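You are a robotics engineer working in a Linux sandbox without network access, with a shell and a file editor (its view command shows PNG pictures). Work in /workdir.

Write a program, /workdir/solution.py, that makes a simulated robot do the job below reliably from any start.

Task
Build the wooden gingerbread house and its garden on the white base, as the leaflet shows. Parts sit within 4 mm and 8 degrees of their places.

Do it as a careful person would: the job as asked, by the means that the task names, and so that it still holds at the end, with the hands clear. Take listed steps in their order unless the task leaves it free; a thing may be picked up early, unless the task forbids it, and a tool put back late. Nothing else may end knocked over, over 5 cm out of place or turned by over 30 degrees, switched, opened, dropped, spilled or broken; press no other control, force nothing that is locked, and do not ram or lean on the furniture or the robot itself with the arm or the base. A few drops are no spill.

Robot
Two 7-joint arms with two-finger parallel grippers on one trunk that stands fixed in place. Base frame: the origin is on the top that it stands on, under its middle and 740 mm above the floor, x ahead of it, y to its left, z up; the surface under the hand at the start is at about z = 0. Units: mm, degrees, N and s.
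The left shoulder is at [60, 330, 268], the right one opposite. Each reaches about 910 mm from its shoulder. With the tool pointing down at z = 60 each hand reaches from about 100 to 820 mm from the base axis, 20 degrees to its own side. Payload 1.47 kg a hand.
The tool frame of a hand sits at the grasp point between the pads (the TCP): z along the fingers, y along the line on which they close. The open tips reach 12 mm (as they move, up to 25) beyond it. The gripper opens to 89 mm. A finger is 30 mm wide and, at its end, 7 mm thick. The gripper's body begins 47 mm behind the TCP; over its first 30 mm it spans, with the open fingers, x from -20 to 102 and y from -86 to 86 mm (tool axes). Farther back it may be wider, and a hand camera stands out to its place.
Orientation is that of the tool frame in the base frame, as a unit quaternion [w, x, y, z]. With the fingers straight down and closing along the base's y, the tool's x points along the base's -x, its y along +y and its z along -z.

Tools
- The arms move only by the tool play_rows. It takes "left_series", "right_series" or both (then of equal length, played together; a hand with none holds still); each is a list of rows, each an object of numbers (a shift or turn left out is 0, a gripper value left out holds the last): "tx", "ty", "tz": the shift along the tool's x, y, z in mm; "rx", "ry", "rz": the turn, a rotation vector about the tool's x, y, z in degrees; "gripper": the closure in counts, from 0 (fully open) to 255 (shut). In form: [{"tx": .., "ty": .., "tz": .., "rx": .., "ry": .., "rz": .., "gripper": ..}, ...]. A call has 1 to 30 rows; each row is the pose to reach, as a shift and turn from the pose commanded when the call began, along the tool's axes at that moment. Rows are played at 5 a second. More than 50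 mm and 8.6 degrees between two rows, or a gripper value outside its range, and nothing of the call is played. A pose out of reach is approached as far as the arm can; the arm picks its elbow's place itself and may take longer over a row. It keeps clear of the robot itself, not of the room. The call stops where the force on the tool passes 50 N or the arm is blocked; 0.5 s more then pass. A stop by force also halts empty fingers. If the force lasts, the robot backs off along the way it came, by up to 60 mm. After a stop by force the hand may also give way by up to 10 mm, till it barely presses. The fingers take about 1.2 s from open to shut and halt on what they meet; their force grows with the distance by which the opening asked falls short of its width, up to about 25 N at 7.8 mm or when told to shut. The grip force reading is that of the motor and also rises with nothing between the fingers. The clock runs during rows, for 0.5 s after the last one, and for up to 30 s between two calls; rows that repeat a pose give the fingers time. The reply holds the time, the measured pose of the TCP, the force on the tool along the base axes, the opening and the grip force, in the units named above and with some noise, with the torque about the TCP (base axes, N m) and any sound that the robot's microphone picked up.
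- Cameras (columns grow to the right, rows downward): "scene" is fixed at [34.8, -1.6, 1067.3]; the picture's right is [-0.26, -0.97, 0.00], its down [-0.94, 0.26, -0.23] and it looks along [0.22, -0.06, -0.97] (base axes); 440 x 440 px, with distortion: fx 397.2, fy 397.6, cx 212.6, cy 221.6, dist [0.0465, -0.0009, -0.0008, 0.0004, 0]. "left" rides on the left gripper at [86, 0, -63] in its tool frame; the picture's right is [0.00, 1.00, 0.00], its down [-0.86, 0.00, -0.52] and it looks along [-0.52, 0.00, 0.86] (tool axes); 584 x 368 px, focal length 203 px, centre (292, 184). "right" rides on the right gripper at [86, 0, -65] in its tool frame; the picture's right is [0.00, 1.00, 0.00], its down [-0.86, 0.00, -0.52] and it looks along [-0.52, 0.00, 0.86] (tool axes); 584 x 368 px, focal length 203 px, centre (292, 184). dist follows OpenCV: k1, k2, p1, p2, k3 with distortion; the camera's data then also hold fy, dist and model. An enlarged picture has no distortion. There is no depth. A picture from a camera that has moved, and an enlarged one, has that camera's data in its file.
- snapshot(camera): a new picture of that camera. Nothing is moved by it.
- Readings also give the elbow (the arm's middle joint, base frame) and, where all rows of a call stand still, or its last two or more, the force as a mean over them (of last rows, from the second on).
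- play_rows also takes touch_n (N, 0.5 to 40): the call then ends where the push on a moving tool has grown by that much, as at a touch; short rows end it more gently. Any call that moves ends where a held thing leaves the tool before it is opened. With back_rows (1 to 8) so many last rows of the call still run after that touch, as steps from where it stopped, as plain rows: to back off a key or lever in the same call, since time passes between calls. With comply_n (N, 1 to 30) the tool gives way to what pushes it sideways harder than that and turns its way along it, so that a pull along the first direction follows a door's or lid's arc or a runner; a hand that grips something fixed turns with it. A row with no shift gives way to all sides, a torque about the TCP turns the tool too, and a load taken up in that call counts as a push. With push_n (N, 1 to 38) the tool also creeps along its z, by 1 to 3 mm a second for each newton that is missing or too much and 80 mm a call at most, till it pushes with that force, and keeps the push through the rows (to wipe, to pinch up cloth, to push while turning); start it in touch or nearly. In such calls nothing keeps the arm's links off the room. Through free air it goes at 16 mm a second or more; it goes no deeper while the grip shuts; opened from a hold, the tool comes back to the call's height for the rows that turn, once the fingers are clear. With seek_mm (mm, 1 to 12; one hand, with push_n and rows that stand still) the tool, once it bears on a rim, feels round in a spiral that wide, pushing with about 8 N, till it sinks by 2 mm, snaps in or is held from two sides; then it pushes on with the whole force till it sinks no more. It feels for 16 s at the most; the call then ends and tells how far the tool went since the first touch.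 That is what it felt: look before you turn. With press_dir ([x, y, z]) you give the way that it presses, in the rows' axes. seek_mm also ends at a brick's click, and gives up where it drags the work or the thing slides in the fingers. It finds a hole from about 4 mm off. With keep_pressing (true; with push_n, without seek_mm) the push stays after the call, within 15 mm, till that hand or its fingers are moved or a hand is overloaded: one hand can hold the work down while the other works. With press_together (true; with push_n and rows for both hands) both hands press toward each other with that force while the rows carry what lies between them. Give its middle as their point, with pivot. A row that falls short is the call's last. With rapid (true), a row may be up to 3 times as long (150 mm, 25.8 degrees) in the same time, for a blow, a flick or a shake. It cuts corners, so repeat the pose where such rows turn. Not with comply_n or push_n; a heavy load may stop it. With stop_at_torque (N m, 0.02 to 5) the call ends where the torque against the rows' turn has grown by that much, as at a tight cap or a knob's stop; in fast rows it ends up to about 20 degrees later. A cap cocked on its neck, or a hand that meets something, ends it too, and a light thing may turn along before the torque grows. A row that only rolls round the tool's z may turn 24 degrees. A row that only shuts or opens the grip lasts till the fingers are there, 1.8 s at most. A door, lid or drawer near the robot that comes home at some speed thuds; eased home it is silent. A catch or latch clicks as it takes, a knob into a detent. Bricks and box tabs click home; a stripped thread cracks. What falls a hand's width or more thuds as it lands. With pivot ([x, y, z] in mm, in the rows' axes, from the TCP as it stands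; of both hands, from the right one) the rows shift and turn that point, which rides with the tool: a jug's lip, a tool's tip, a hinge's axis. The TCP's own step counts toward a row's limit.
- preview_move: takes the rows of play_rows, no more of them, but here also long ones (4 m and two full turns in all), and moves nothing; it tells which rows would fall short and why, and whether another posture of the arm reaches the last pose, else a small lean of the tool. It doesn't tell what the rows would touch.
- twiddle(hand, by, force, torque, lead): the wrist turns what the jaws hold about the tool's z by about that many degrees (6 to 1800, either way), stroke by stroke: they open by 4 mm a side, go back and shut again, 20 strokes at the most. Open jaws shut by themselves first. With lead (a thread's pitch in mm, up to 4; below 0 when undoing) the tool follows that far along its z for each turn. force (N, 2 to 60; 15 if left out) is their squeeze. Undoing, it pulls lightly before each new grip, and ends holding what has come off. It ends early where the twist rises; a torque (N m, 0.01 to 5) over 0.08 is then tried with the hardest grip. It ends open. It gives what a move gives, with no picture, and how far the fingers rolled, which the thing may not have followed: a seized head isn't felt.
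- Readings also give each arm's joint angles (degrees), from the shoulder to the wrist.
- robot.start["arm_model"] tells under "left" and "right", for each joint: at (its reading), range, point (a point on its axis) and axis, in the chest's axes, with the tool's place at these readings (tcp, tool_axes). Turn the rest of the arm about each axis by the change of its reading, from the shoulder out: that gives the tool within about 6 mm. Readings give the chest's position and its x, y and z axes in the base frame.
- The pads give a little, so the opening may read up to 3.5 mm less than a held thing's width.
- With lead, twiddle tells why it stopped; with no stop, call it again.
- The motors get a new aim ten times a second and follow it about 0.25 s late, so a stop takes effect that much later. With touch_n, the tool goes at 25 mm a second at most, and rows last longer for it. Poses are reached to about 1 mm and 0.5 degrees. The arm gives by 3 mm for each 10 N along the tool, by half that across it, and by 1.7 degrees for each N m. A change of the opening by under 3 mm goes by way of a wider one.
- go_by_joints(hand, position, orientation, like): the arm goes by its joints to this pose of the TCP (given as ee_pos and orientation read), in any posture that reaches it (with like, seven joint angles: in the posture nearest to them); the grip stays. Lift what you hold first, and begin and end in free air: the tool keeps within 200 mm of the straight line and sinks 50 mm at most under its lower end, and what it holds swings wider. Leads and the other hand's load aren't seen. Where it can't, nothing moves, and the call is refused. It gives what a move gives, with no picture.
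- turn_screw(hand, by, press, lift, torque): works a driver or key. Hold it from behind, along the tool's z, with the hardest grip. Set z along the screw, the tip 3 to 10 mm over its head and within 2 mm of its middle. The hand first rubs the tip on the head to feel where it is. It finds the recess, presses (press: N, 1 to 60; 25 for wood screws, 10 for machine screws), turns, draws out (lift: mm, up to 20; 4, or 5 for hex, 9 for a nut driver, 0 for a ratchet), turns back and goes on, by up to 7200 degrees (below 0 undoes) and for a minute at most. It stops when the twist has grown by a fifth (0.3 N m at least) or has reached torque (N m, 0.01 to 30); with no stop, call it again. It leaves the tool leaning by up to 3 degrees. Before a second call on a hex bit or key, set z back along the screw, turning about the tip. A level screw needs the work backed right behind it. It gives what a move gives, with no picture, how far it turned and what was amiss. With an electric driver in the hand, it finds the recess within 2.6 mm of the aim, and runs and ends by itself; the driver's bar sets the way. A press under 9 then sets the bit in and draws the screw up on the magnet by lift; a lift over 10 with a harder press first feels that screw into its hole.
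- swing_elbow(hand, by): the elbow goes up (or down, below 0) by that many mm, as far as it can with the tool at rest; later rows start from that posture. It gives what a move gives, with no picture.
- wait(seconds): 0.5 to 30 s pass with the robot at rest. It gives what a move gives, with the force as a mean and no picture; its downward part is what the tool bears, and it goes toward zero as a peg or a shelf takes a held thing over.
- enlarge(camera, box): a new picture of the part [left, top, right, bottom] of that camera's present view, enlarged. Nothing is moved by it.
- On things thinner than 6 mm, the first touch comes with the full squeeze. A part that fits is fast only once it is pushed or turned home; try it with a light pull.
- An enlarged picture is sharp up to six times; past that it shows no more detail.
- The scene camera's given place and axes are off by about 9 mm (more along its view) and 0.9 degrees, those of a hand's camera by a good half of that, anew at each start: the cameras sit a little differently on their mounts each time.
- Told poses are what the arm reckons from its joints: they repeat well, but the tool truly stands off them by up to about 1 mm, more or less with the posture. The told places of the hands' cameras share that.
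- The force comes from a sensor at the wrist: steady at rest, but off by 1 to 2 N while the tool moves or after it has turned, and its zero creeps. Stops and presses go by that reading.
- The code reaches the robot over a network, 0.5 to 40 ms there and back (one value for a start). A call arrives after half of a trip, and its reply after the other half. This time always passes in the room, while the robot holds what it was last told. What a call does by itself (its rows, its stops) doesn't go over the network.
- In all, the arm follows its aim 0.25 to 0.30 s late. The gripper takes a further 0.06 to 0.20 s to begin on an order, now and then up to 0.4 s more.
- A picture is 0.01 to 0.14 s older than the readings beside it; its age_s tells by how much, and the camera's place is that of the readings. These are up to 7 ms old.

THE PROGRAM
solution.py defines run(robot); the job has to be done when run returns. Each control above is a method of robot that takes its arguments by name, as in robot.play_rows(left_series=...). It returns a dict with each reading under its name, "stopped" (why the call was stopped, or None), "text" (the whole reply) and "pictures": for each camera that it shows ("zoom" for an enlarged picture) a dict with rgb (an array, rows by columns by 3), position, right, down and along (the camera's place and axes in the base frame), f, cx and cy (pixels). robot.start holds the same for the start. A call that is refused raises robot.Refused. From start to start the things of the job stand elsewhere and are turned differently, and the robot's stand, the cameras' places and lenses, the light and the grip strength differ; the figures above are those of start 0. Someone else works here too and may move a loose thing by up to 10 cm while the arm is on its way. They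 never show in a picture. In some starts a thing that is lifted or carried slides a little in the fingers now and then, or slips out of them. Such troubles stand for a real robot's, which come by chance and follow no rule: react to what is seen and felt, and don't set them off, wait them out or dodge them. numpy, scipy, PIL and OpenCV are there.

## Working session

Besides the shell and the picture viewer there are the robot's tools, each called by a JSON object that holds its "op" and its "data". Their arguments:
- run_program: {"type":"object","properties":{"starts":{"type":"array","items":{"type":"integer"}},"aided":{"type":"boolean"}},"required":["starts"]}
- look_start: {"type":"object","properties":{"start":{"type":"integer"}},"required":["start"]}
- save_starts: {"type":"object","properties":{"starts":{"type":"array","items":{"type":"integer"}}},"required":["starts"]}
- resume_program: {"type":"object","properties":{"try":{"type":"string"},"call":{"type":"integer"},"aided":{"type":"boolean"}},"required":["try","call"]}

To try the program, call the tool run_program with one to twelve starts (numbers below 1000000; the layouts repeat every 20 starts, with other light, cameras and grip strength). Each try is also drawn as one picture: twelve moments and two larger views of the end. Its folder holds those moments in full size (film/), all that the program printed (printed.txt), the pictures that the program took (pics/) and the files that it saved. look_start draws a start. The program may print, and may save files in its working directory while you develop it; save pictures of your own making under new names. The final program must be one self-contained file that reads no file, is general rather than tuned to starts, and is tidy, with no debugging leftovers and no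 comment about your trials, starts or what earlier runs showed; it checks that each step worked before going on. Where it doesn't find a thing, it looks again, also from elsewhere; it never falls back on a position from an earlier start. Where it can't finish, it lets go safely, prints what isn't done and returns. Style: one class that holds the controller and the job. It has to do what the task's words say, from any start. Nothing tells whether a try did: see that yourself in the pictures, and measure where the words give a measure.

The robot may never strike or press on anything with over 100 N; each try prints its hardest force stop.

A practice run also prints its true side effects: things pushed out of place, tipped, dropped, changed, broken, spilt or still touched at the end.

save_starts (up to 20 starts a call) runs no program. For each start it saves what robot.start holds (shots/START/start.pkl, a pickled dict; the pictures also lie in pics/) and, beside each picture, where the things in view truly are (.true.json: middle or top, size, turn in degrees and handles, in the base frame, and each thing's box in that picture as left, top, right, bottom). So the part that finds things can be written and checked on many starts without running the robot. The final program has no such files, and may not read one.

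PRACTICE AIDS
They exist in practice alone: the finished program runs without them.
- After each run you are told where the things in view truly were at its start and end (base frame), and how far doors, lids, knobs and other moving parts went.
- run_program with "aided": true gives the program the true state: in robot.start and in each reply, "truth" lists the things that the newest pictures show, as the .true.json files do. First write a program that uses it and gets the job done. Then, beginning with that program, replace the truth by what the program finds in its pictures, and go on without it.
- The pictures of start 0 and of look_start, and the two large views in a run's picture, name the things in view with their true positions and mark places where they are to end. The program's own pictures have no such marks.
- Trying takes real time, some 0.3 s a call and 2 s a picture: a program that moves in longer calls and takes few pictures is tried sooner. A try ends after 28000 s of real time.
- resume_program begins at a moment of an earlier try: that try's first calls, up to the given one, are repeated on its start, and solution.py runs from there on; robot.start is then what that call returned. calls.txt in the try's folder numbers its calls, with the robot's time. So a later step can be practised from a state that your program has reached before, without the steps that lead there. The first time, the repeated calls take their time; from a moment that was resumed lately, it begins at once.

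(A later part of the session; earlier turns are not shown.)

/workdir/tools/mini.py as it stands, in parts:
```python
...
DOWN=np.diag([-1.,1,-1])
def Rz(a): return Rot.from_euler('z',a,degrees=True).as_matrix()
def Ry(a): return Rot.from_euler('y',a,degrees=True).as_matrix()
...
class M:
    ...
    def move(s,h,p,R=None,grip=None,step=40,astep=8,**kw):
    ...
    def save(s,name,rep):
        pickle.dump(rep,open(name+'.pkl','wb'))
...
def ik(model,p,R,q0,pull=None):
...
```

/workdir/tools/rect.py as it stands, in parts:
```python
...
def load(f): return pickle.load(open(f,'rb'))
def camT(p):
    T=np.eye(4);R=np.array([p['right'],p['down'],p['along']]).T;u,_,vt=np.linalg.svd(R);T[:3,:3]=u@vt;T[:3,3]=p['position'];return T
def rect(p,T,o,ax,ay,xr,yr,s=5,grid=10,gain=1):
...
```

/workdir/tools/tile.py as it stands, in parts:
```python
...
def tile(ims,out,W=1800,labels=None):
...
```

```bash
cd /workdir; grep -E "^grip|^side|^gable|^roof|^ridge" runs/006_start3/printed.txt | tr '\n' ';'; mkdir -p src; cat > src/10_head.py <<'E'
"""Builds the wooden gingerbread house and its garden in the order of the leaflet.

Every part has a geometric model that is fitted to the edges in the hand cameras' pictures. A part is found, gripped,
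measured again in the fingers, lined up with its place in one and the same picture, eased home by touch and checked.
"""
import itertools
from types import SimpleNamespace

import cv2
import numpy as np
from scipy.spatial import ConvexHull, cKDTree
from scipy.spatial.transform import Rotation


# ---------------------------------------------------------------- poses (4 x 4 matrices; mm and degrees)

def shift(x=0.0, y=0.0, z=0.0):
    pose = np.eye(4)
    pose[:3, 3] = x, y, z
    return pose


def spin(rotation_vector):
    pose = np.eye(4)
    pose[:3, :3] = cv2.Rodrigues(np.radians(np.asarray(rotation_vector, float)))[0]
    return pose


def turn(axis, degrees):
    return spin(np.eye(3)["xyz".index(axis)] * degrees)


def inverse(pose):
    back = np.eye(4)
    back[:3, :3] = pose[:3, :3].T
    back[:3, 3] = -pose[:3, 3] @ pose[:3, :3]
    return back


def carry(pose, points):
    return np.asarray(points, float) @ pose[:3, :3].T + pose[:3, 3]


def rotation_vector(pose):
    return Rotation.from_matrix(pose[:3, :3]).as_rotvec(degrees=True)


def angle_between(a, b):
    return float(np.degrees(np.arccos(np.clip((np.sum(a[:3, :3] * b[:3, :3]) - 1) / 2, -1, 1))))


def length(vectors):
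    return np.linalg.norm(vectors, axis=-1)


def unit(vectors):
    vectors = np.asarray(vectors, float)
    return vectors / np.maximum(length(vectors), 1e-9)[..., None]


def nudge(step):
    """The pose for six numbers: a shift and a rotation vector."""
    return shift(*step[:3]) @ spin(step[3:])


def steps(pose):
    return np.r_[pose[:3, 3], rotation_vector(pose)]


E
cat > /tmp/cal.py <<'E'
import sys; sys.path.insert(0,'/workdir/tools')
exec(open('/workdir/src/10_head.py').read())
from rect import *; from tile import tile
from scipy.optimize import least_squares
R='/workdir/runs/005_start3/'
rects=np.array([[-125,125,-100,100],[-90.2,-81.8,-37.3,87.3],[1.8,10.2,-37.3,87.3],[-57.3,-22.7,-35.7,-27.3],[65.7,106.3,45.8,54.2],[57.7,98.3,-62.2,-53.8]])
circ=np.array([[-88,-74,4.2],[8,-74,4.2]])
def samples(rects,circ):
    P=[];N=[]
    for k,(a,b,c,d) in enumerate(rects):
        s=1 if k==0 else -1
        nx=[40,3,3,10,10,10][k];ny=[40,30,30,3,3,3][k]
        for t in np.linspace(0,1,nx+2)[1:-1]:
            P+=[[a+(b-a)*t,c,22],[a+(b-a)*t,d,22]];N+=[[0,-s,0],[0,s,0]]
        for t in np.linspace(0,1,ny+2)[1:-1]:
            P+=[[a,c+(d-c)*t,22],[b,c+(d-c)*t,22]];N+=[[-s,0,0],[s,0,0]]
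    for x,y,r in circ:
        for a in np.arange(12)*np.pi/6: P.append([x+r*np.cos(a),y+r*np.sin(a),22]);N.append([-np.cos(a),-np.sin(a),0])
    return np.array(P),np.array(N)
def proj(p,T,P):
    c=carry(inverse(T),P);return np.stack([p['cx']-.5+p['f']*c[...,0]/c[...,2],p['cy']-.5+p['f']*c[...,1]/c[...,2]],-1)
P,N=samples(rects,circ)
obs=[]
for h in('right','left'):
  for i in range(5):
    p=load(R+f'base_{h}{i}.pkl');C=camT(p);B=shift(333,22,0)@turn('z',-89)
    g=cv2.GaussianBlur(p['rgb'][...,1].astype('f4'),(0,0),.7)
    S=lambda uv:cv2.remap(g,uv[...,0].astype('f4'),uv[...,1].astype('f4'),2)
    best=max(((np.clip(np.diff(-S(proj(p,C,carry(B@shift(x,y),P[:,None]+N[:,None]*np.array([-3,3])[:,None]))),axis=1),0,50).sum(),x,y) for x in range(-12,13) for y in range(-12,13)))
    B=B@shift(*best[1:])
    for r in (4,3,1.5,1):
        t=np.linspace(-r,r,41);uv=proj(p,C,carry(B,P[:,None]+N[:,None]*t[:,None]));d=-np.gradient(S(uv),t,axis=1)
        d=cv2.GaussianBlur(d,(9,1),2)
        k=d.argmax(1);ok=(d.max(1)>25)&(k>0)&(k<40);m=uv[np.arange(len(k)),k]
        tan=unit(proj(p,C,carry(B,P+np.cross(N,[0,0,1])))-uv[:,20]);n=np.c_[-tan[:,1],tan[:,0]]
        f=lambda x:(((proj(p,C,carry(B@nudge(x),P))-m)*n).sum(1))[ok]
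        s=least_squares(f,np.zeros(6),loss='cauchy',f_scale=r/3);B=B@nudge(s.x)
    print(h,i,ok.sum(),np.median(abs(s.fun)).round(3),steps(B).round(2))
    obs.append((h,p,C,m,n,ok,B))
def f(x):
    rr=rects.copy();rr[1:]+=x[:20].reshape(5,4);P,_=samples(rr,circ+x[20:26].reshape(2,3))
    return np.concatenate([(((proj(p,C,carry(B@nudge(x[26+6*i:32+6*i]),P))-m)*n).sum(1))[ok] for i,(h,p,C,m,n,ok,B) in enumerate(obs)])
s=least_squares(f,np.zeros(86),loss='cauchy',f_scale=.3)
rr=rects.copy();rr[1:]+=s.x[:20].reshape(5,4);cc=circ+s.x[20:26].reshape(2,3)
print(np.c_[(rr[:,0]+rr[:,1])/2,(rr[:,2]+rr[:,3])/2,rr[:,1]-rr[:,0],rr[:,3]-rr[:,2]].round(2),cc.round(2),np.median(abs(s.fun)))
P,_=samples(rr,cc);out={}
for hh in('right','left'):
    O=[(i,o) for i,o in enumerate(obs) if o[0]==hh];B0=shift(333,22,0)@turn('z',-89)
    def f(x): return np.concatenate([(((proj(p,C@nudge(x[:6]),carry(B0@nudge([x[6],x[7],0,0,0,x[8]]),P))-m)*n).sum(1))[ok] for i,(h,p,C,m,n,ok,B) in O])
    t=least_squares(f,np.zeros(9),loss='soft_l1',f_scale=1.5);print(hh,t.x.round(2),np.median(abs(t.fun)));out[hh]=nudge(t.x[:6])
    for i,(h,p,C,m,n,ok,B) in O: print('   ',steps(inverse(B0)@C@out[hh]@inverse(C)@B@nudge(s.x[26+6*i:32+6*i])).round(2))
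pickle.dump(out,open('/workdir/v/cal3.pkl','wb'))
E
python3 /tmp/cal.py
```

```text
grip 30.0 0.0 [-0.4, -2.4, 2.7];grip 8.0 27.5 [-0.1, -2.1, 2.7];side [-0.4, -2.3, 2.1];grip 30.0 0.1 [-0.1, -0.1, 0.1];grip 30.0 0.0 [0.0, 0.0, -0.1];grip 8.0 28.4 [0.2, 0.0, 0.1];gable [0.1, 0.0, -0.8];grip 29.3 0.0 [0.4, 0.0, -0.3];grip 29.3 0.1 [0.2, -0.1, -0.2];grip 8.0 27.9 [0.2, 0.2, -0.1];grip 30.0 0.1 [0.1, -0.2, 0.0];grip 30.0 0.1 [0.0, 0.0, -0.1];grip 8.0 28.0 [0.0, -0.2, 0.0];grip 30.0 0.0 [-0.1, 0.0, 0.2];grip 30.0 0.0 [-0.2, 0.0, -0.1];grip 8.0 27.9 [0.1, 0.2, 0.2];grip 29.3 0.1 [0.0, 0.0, 0.0];grip 29.3 0.1 [0.0, 0.0, 0.0];grip 8.0 27.7 [-0.2, 0.1, -0.1];grip 30.0 0.0 [-0.1, -0.1, 0.0];grip 60.8 0.0 [0.7, -1.9, -0.5];grip 19.2 27.6 [0.6, -1.9, -0.6];roof [0.5, -1.9, -1.1];grip 60.8 0.1 [-0.1, 0.0, -0.1];grip 60.8 0.0 [-0.2, 0.2, 0.1];grip 35.9 26.8 [0.1, 0.3, 0.0];ridge [-0.1, 0.3, -0.5];grip 60.8 0.1 [-0.1, 0.2, -0.1];grip 60.8 0.1 [-0.1, 1.3, 0.1];grip 22.0 27.8 [-0.1, 1.2, 0.6];grip 61.2 0.1 [0.3, 0.1, 0.1];grip 61.2 0.1 [0.2, -0.1, 0.1];grip 21.7 28.7 [0.2, 0.1, 0.4];grip 60.8 0.1 [-0.2, 0.0, 0.0];right 0 376 0.119 [ 3.3527e+02  1.6510e+01  4.8700e+00  8.0000e-02 -4.2000e-01 -8.9080e+01]
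right 1 374 0.123 [ 3.2687e+02  2.0380e+01  4.7400e+00 -4.5000e-01 -1.6000e-01 -8.9050e+01]
right 2 390 0.126 [ 3.3978e+02  2.4630e+01  5.1500e+00  2.5000e-01  9.0000e-02 -8.9090e+01]
right 3 385 0.124 [ 3.3305e+02  2.9190e+01  5.2100e+00 -2.0000e-01  3.1000e-01 -8.9100e+01]
right 4 393 0.135 [ 3.3333e+02  1.6410e+01  5.3400e+00  2.2000e-01 -2.7000e-01 -8.9100e+01]
left 0 370 0.191 [ 3.3263e+02  2.2050e+01 -3.7000e+00  1.3000e-01  5.0000e-02 -8.8650e+01]
left 1 382 0.202 [ 3.3314e+02  1.9560e+01 -3.6300e+00 -8.0000e-02  1.3000e-01 -8.8650e+01]
left 2 376 0.199 [ 3.347e+02  2.240e+01 -3.810e+00  3.000e-02 -1.600e-01 -8.865e+01]
left 3 387 0.149 [ 3.3492e+02  2.0680e+01 -3.8100e+00 -1.8000e-01 -1.2000e-01 -8.8640e+01]
left 4 385 0.172 [ 3.3407e+02  2.2090e+01 -3.9900e+00  1.0000e-01  2.0000e-02 -8.8620e+01]
[[  0.     0.   250.   200.  ]
 [-85.96  24.97   8.62 124.75]
 [  6.    24.97   8.58 124.75]
 [-40.   -31.49  34.82   8.58]
 [ 85.95  49.98  40.74   8.59]
 [ 77.97 -57.99  40.79   8.58]] [[-87.97 -73.97   4.25]
 [  7.98 -73.96   4.23]] 0.09939738758291193
right [ 5.41 -1.38  4.56  0.32  0.21 -0.4  -0.73  0.37  0.36] 0.1946826998025003
    [-0.82  0.43 -0.13  0.   -0.09  0.36]
    [-0.68  0.26 -0.14 -0.03 -0.08  0.37]
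    [-0.77  0.41  0.13 -0.02 -0.1   0.34]
    [-0.69  0.48  0.09 -0.02 -0.08  0.34]
    [-0.74  0.24 -0.01 -0.01 -0.06  0.35]
left [-0.13  2.12 -3.43  0.04 -0.14  0.02  0.79  0.9   0.31] 0.12083783323464725
    [ 0.74  0.87  0.05  0.01 -0.02  0.31]
    [ 0.88  0.92 -0.01  0.01 -0.01  0.32]
    [ 0.86  0.9  -0.07 -0.02 -0.05  0.3 ]
    [ 0.71  0.89  0.06 -0.03 -0.06  0.3 ]
    [ 0.73  0.95 -0.04  0.01 -0.03  0.3 ]
```

```bash
cd /workdir; cat > /tmp/a.py <<'E'
import sys; sys.path.insert(0,'/workdir/tools')
exec(open('/workdir/src/10_head.py').read())
from rect import *; from tile import tile; from mini import q2R
R='/workdir/runs/006_start3/';cal=load('/workdir/v/cal3.pkl')
ims=[]
for name,top,w in [('side',98,68),('gable',135,70),('door',73,22),('figure',91,32),('treebase',76,37),('treetop',92,37)]:
    p=load(R+name+'_a.pkl');r=load(R+name+'_a_r.pkl');o=np.array(r['left_ee_pos'])-[1.5,.5,top-2]
    ims.append(rect(p,camT(p)@cal['right'],o-[0,4,0],[1,0,0],[0,0,1],(-w,w),(-5,top-5),s=6.5,gain=1.3))
tile(ims,'/workdir/v/a.png',W=1850)
ims=[]
for name in ['side','gable','door','figure','treebase','treetop']:
    i=Image.open(R+name+'_b.png');ims.append(i.resize((i.width*2//3,i.height*2//3)))
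for name in ['side','gable','door','figure','treebase','treetop']:
    ims.append(Image.open(R+name+'_own.png').crop((50,0,318,480)))
tile(ims,'/workdir/v/b.png',W=1850)
E
python3 /tmp/a.py
```

```text
(no output)
```

View /workdir/v/a.png

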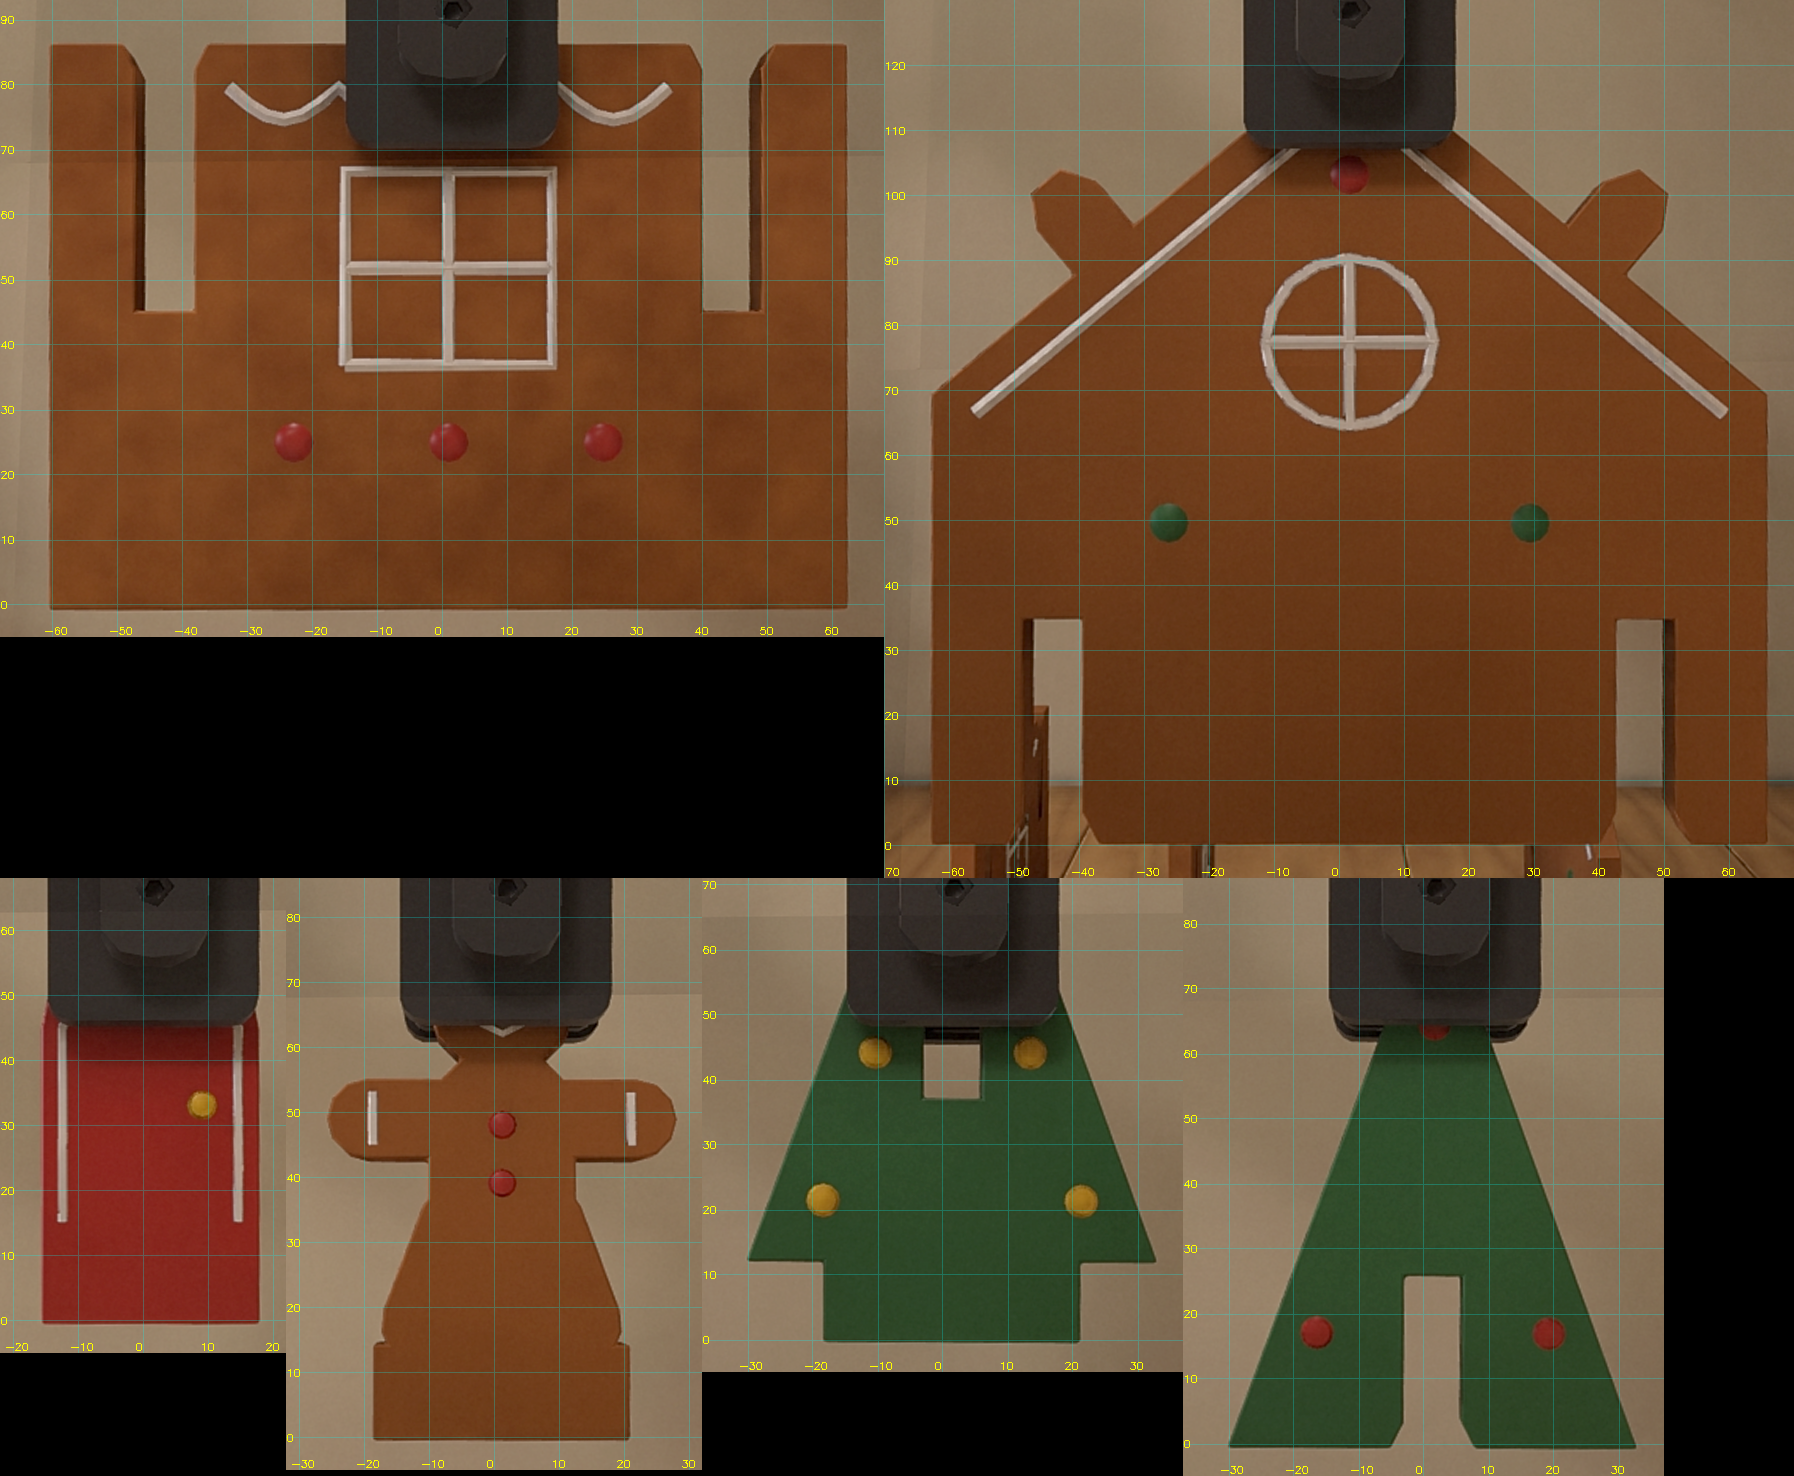

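View /workdir/v/b.png

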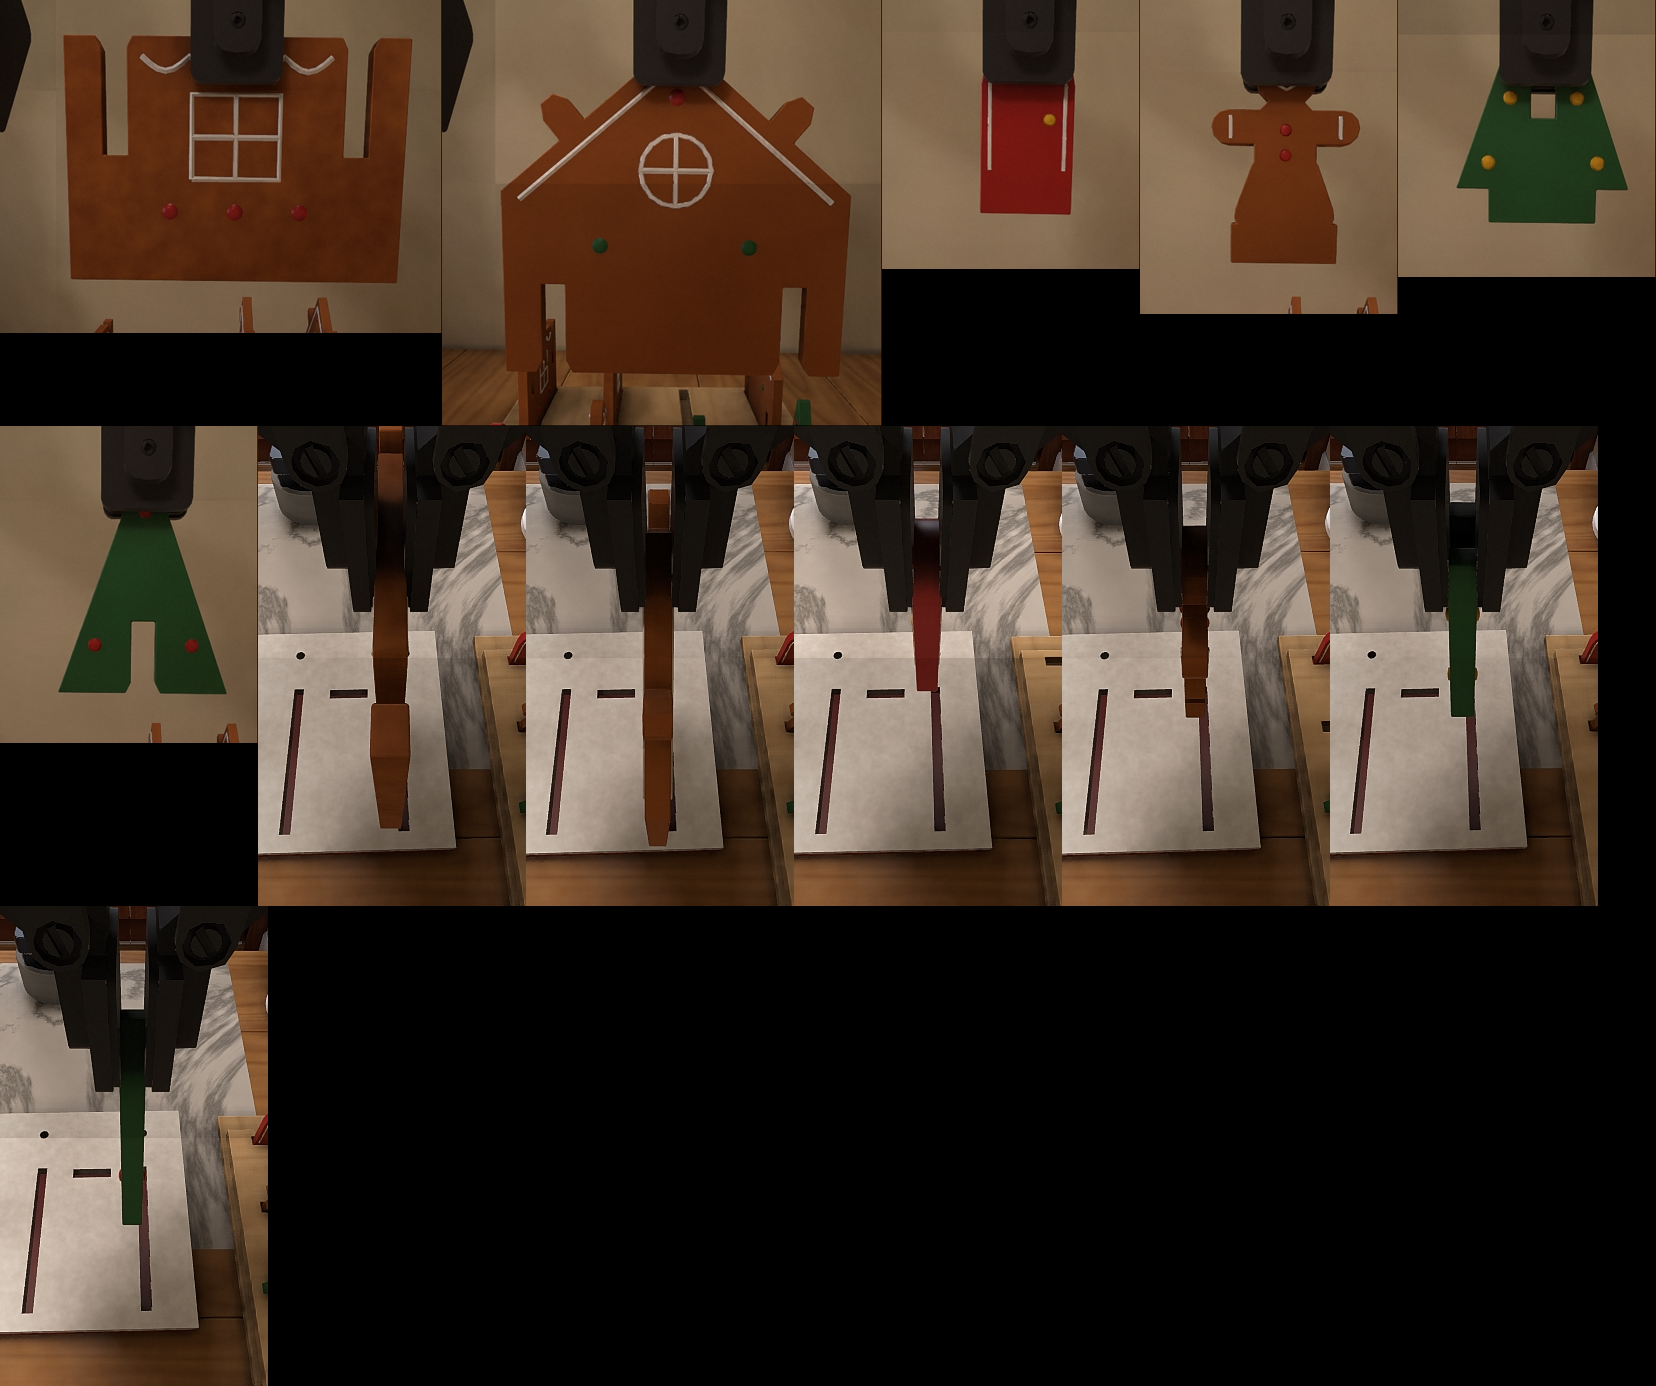

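```bash
cd /workdir
cat > /tmp/a.py <<'E'
import sys; sys.path.insert(0,'/workdir/tools')
exec(open('/workdir/src/10_head.py').read())
from rect import *; from tile import tile; from mini import q2R
R='/workdir/runs/006_start3/';cal=load('/workdir/v/cal3.pkl')
ims=[]
p=load(R+'roof_top.pkl');ims.append(rect(p,camT(p)@cal['right'],[424.3,-192,28],[0,-1,0],[1,0,0],(-55,55),(-70,70),s=5,gain=1.3))
for name,k,dy,w,z0,z1,s in [('roof',0,0,55,-40,0,6),('ridge',0,0,70,-35,15,5),('ridge',1,62,30,-35,15,8),('chimney',1,11,20,-42,0,8),('post',1,0,16,-66,4,8)]:
    p=load(R+f'{name}_{k}.pkl');r=load(R+f'{name}_{k}_r.pkl');o=np.array(r['right_ee_pos'])+[1.5,.5+dy,0]
    ims.append(rect(p,camT(p)@cal['left'],o,[-1,0,0],[0,0,1],(-w,w),(z0,z1),s=s,gain=1.3))
for n in ['roof_1','roof_2','ridge_2','chimney_2','post_2','roof_own','ridge_own','chimney_own','post_own','ridge_top','chimney_top']:
    i=Image.open(R+n+'.png');k=300/i.height;ims.append(i.resize((int(i.width*k),300)))
tile(ims,'/workdir/v/a.png',W=1920)
E
python3 /tmp/a.py
```

```text
(no output)
```

View /workdir/v/a.png

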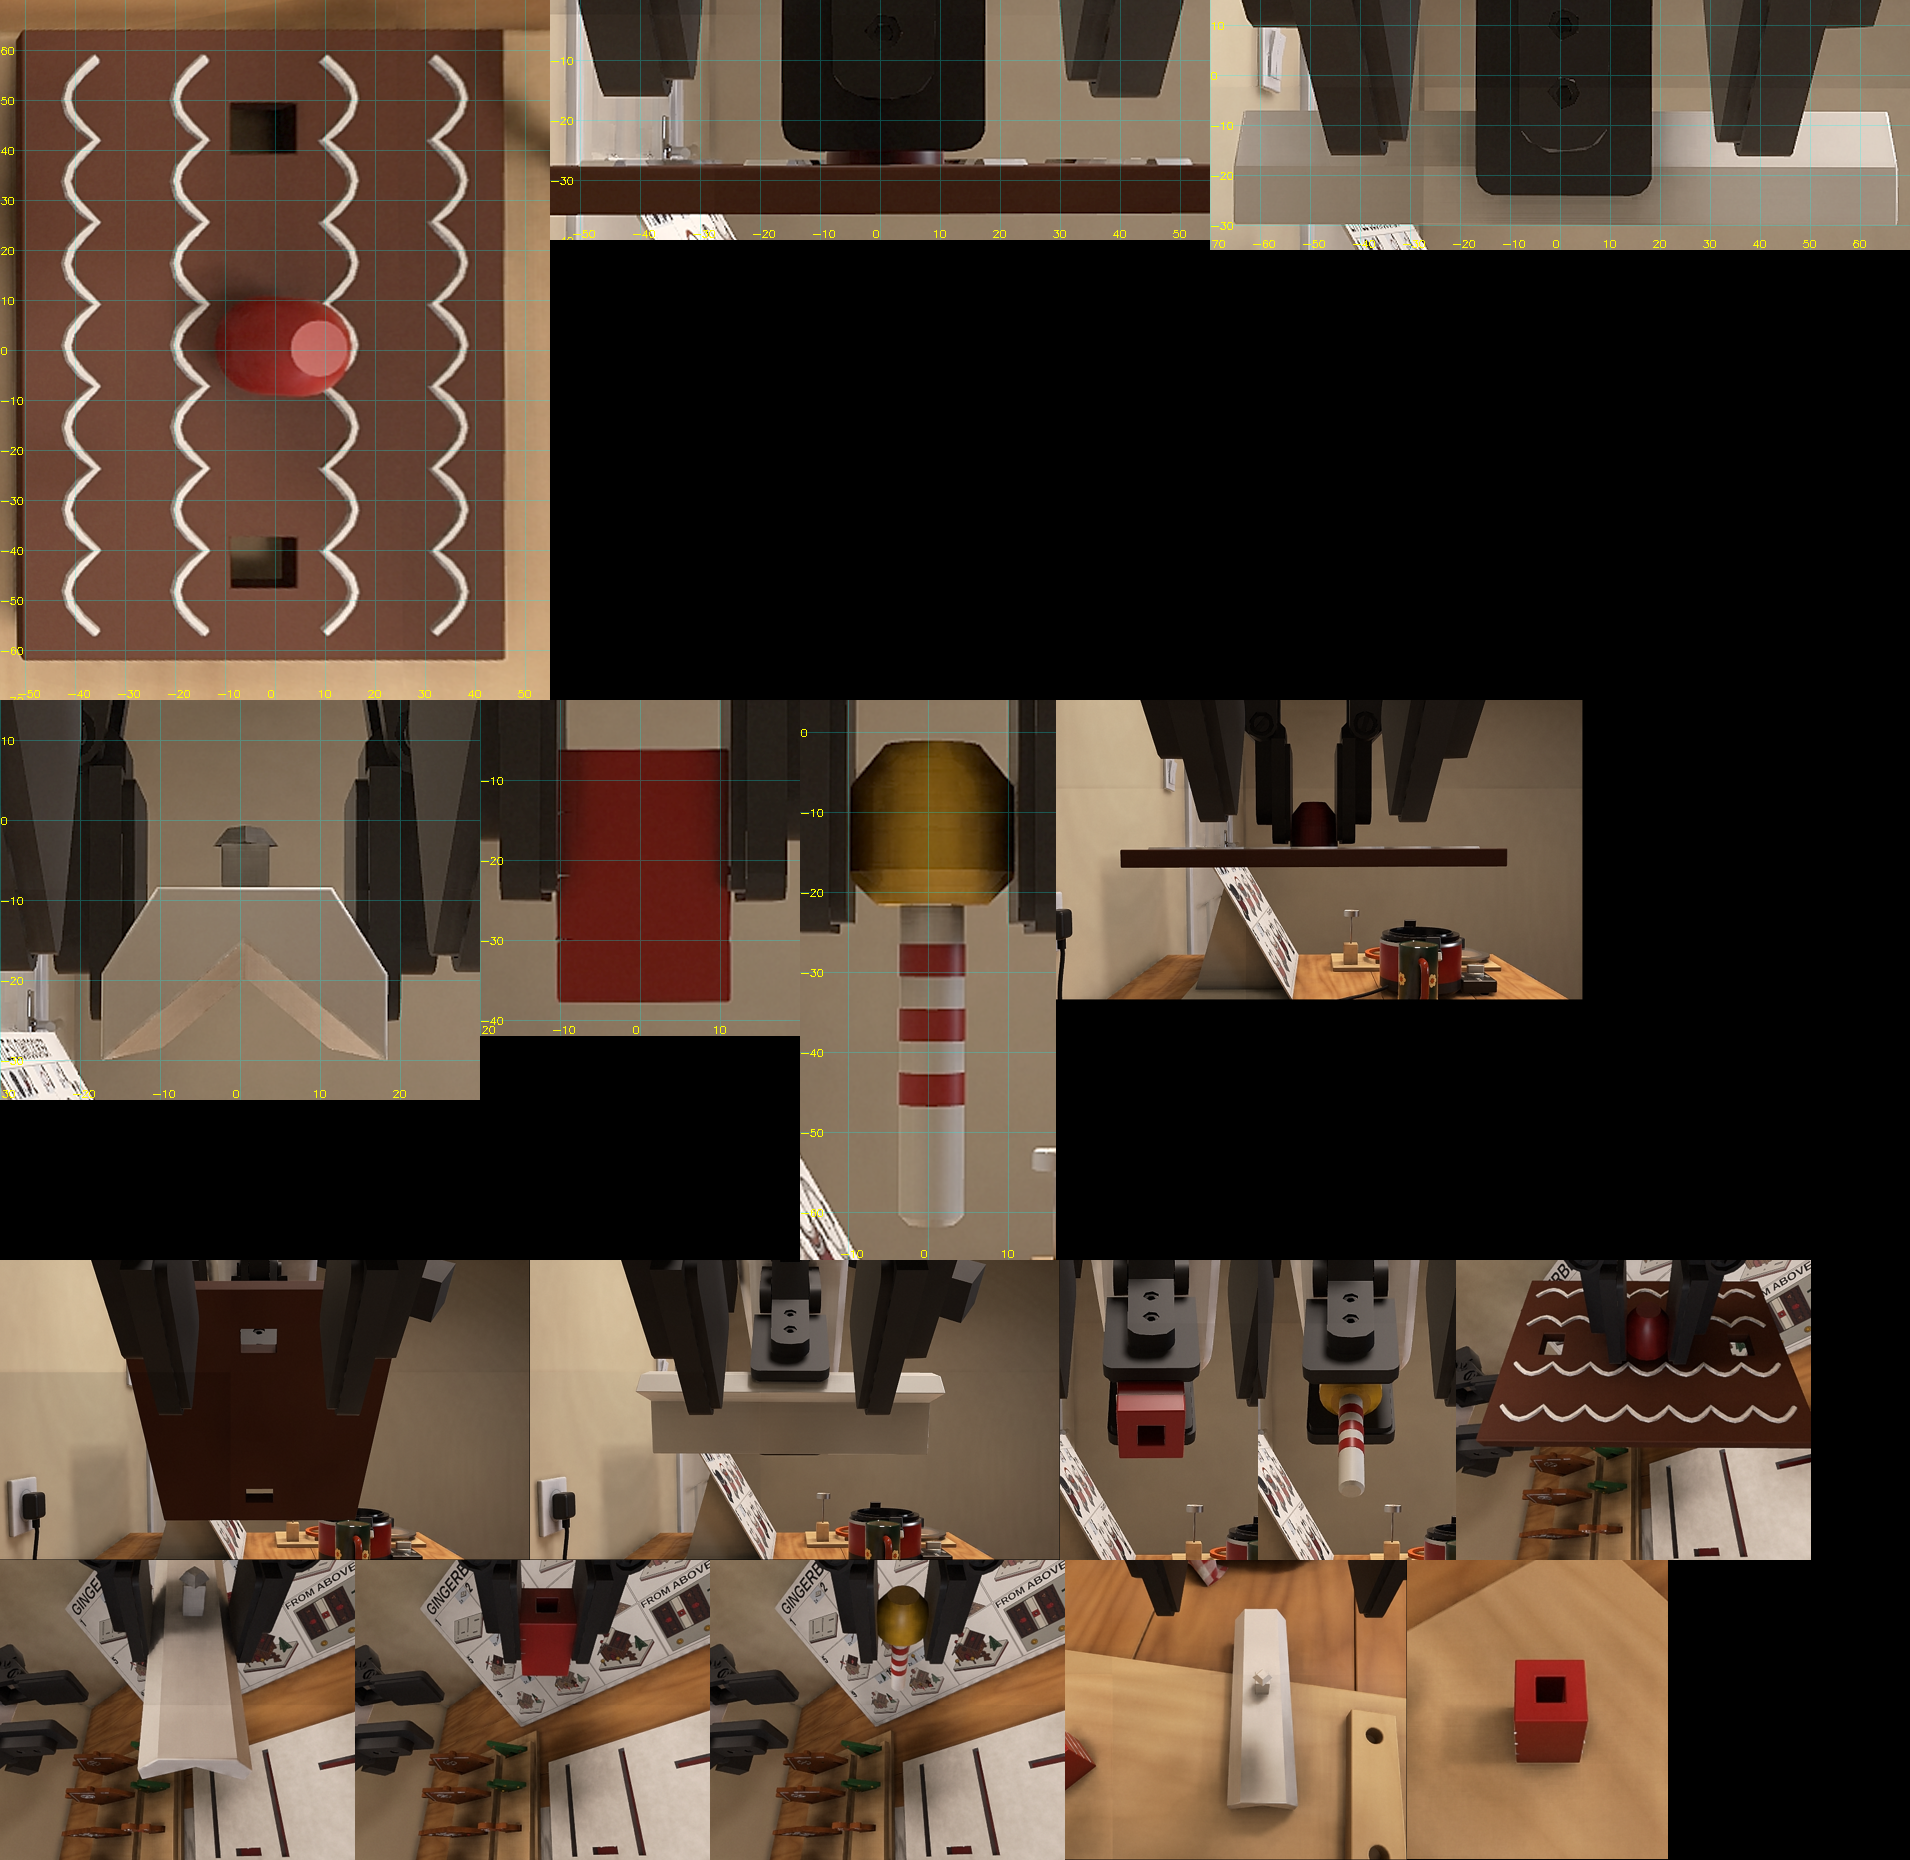

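```bash
cd /workdir; cat > /tmp/a.py <<'E'
import sys; sys.path.insert(0,'/workdir/tools')
exec(open('/workdir/src/10_head.py').read())
from rect import *; from tile import tile; from mini import q2R
R='/workdir/runs/005_start3/';cal=load('/workdir/v/cal3.pkl')
ims=[]
for n,dy,xr in [('0',12,(-95,10)),('128',12,(-95,10)),('230',12,(-95,10)),('side',0,(-110,65))]:
    p=load(R+f'grip{n}.pkl');ims.append(rect(p,camT(p)@cal['right'],[380,122-dy,280],[1,0,0],[0,0,1],xr,(-30,130 if n!='side' else 230),s=3.6 if n!='side' else 2.2,gain=2,grid=20))
p=load('/workdir/runs/004_start0/rightside.pkl');ims.append(rect(p,camT(p),[355,-360,21],[0,-1,0],[1,0,0],(-140,140),(-160,160),s=1.8,grid=20))
p=load('/workdir/runs/004_start0/rack.pkl');r=turn('z',-95);ims.append(rect(p,camT(p),[361,214,22],r[:3,0],r[:3,1],(-140,140),(-160,160),s=1.8,grid=20))
R='/workdir/runs/006_start3/'
for name,k,dy,w,z0,z1,s in [('roof',1,0,16,-36,-4,10),('ridge',1,0,12,-10,14,12),('post',0,0,16,-36,-4,10)]:
    p=load(R+f'{name}_{k}.pkl');r=load(R+f'{name}_{k}_r.pkl');o=np.array(r['right_ee_pos'])+[0.5,-1+dy,0]
    ims.append(rect(p,camT(p)@cal['left'],o,[-1,0,0],[0,0,1],(-w,w),(z0,z1),s=s,gain=2.))
tile(ims,'/workdir/v/a.png',W=1700)
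E
python3 /tmp/a.py
```

```text
(no output)
```

View /workdir/v/a.png

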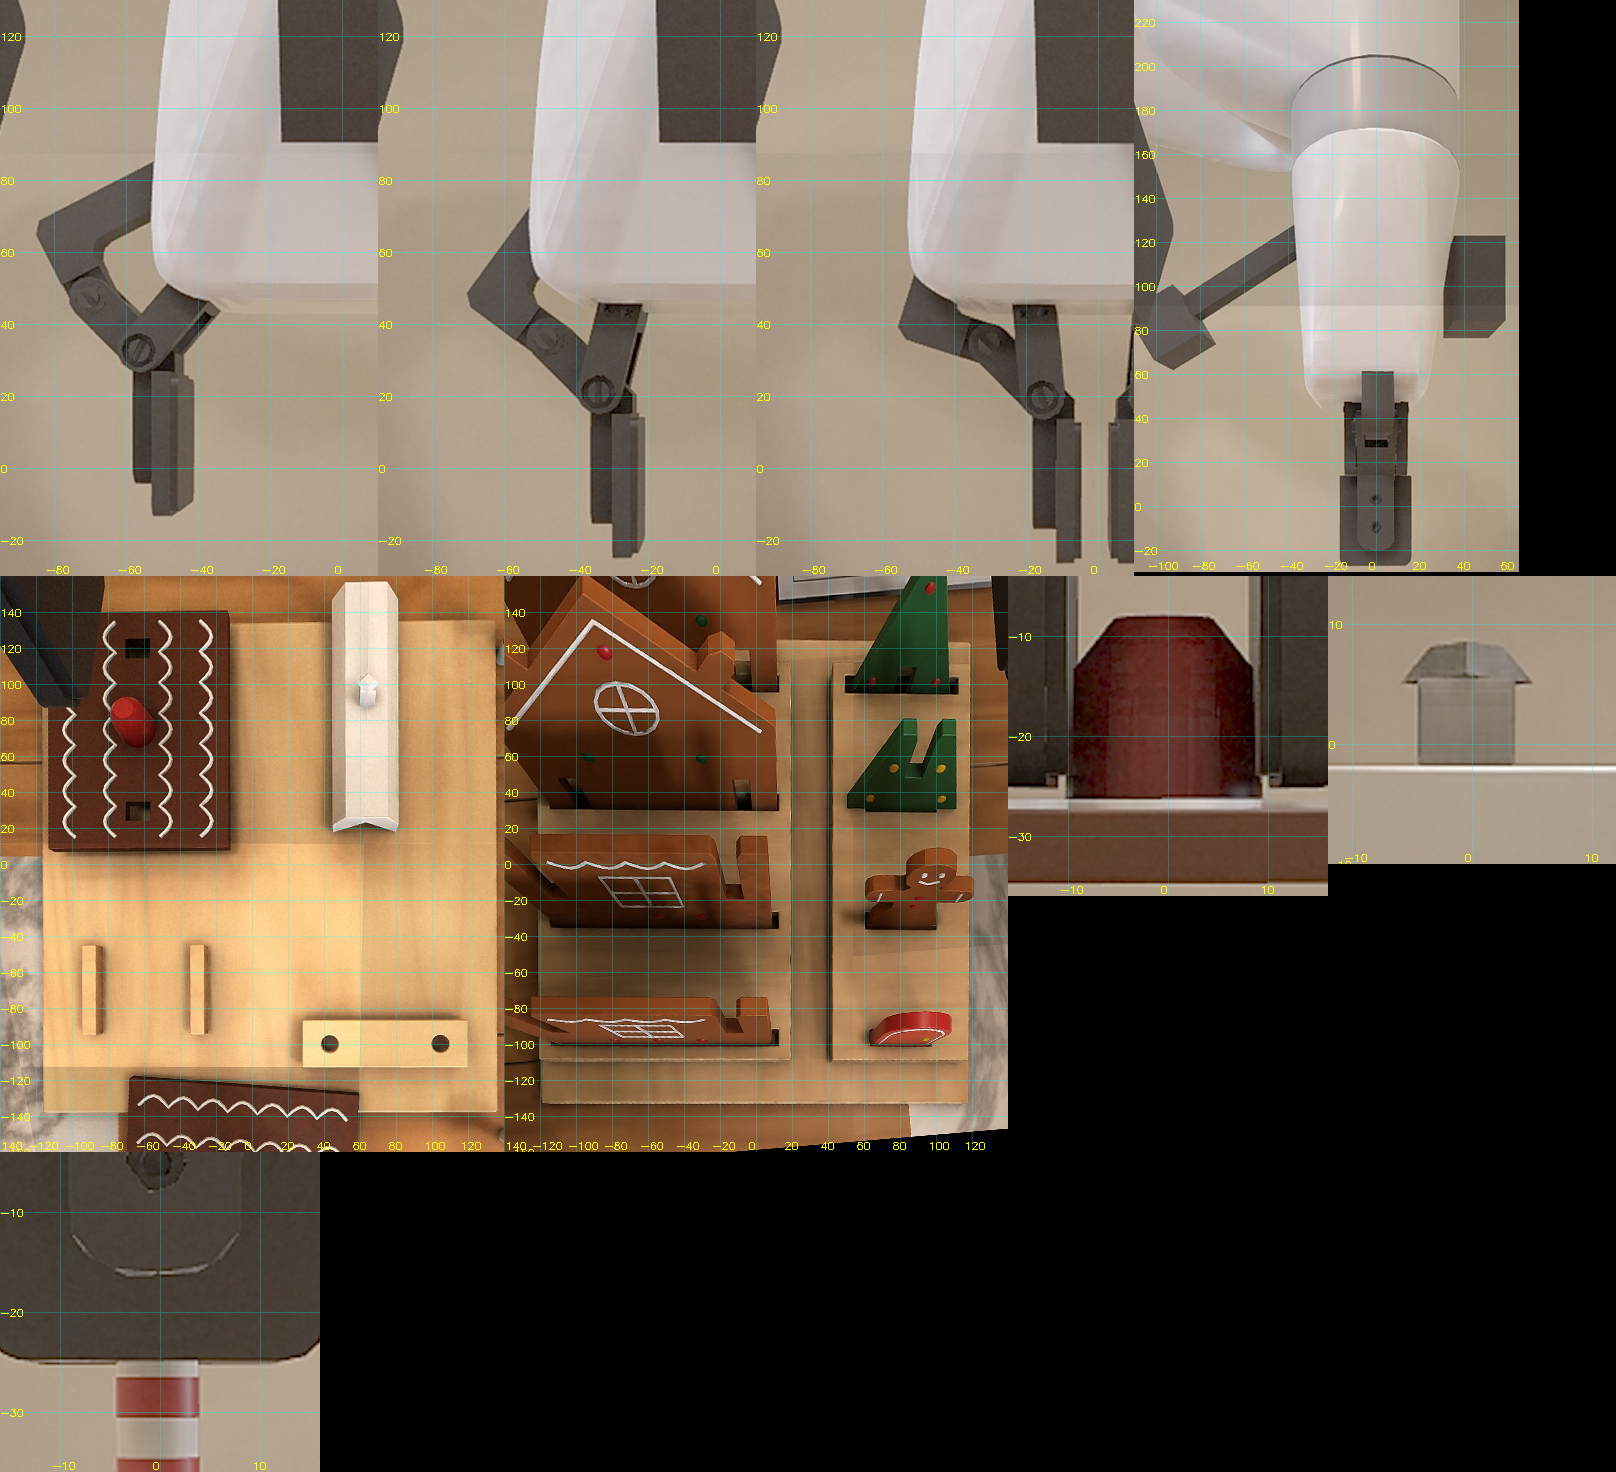

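```bash
cd /workdir; cat tools/mini.py > solution.py; cat >> solution.py <<'E'
def run(robot):
    m=M(robot); am=robot.start['arm_model']
    def goj(h,p,R,j3=0):
        q0=np.array(m.last[h+'_joint angles']); q0[0]+=q0[2]-j3; q0[2]=j3
        q=ik(am[h],np.array(p,float),R,q0,1); q=(q+180)%360-180
        try: m.last=robot.go_by_joints(hand=h,position=list(map(float,p)),orientation=Rot.from_matrix(R).as_quat()[[3,0,1,2]].tolist(),like=q.tolist())
        except robot.Refused as e: print('refused',p,e,q); return
        a=m.last[h+'_ee_pos']
        m.last=robot.wait(seconds=0.5); b=m.last[h+'_ee_pos']
        m.last=robot.wait(seconds=1); print(np.round(p,1),a,b,m.last[h+'_ee_pos'],m.last[h+'_joint angles'],m.last['stopped'])
    def cam(c,yaw,tilt):
        R=Rz(yaw)@Ry(tilt)@DOWN
        return np.array(c)-R@[86,0,-64],R
    def keep(n,cams):
        d=dict(m.last); d['pictures']={c:robot.snapshot(camera=c)['pictures'][c] for c in cams}; m.save(n,d)
    goj('left',[380,330,250],Rz(90)@DOWN)
    goj('right',*cam([330,-230,400],100,-45),j3=-30)
    keep('a',['right','scene'])
    goj('left',[280,80,200],Rz(90)@DOWN)
    keep('b',['right','scene'])
    goj('right',[380,-330,250],Rz(-90)@DOWN)
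    goj('left',*cam([330,230,400],-100,-45),j3=-20)
    keep('c',['left','scene'])
    goj('right',[280,-80,200],Rz(-90)@DOWN)
    keep('d',['left','scene'])
    goj('right',[380,-330,250],Rz(-90)@DOWN)
    for j3 in (0,35):
        goj('left',[300,200,260],Rz(90)@DOWN,j3)
        for k in range(2):
            m.move('left',[300,200,170],step=10); m.last=robot.wait(seconds=1); print(m.last['left_ee_pos'])
            m.move('left',[300,200,260],step=10); m.last=robot.wait(seconds=1); print(m.last['left_ee_pos'])
    for d in (0,0.3,0.3,-0.3,-0.3,1,-1):
        r=robot.play_rows(left_series=[dict(tx=d,ty=d)]); a=r['left_ee_pos']; print(d,a,robot.wait(seconds=0.5)['left_ee_pos'],robot.wait(seconds=1)['left_ee_pos'])
    goj('left',[380,330,250],Rz(90)@DOWN)
    for x in (300,260,230,200,180):
        goj('right',[x,-330,130],Rz(180)@DOWN)
        print(robot.preview_move(right_series=[dict(tz=z) for z in(25,50,75,100)])['text'])
E
```

```text
(no output)
```

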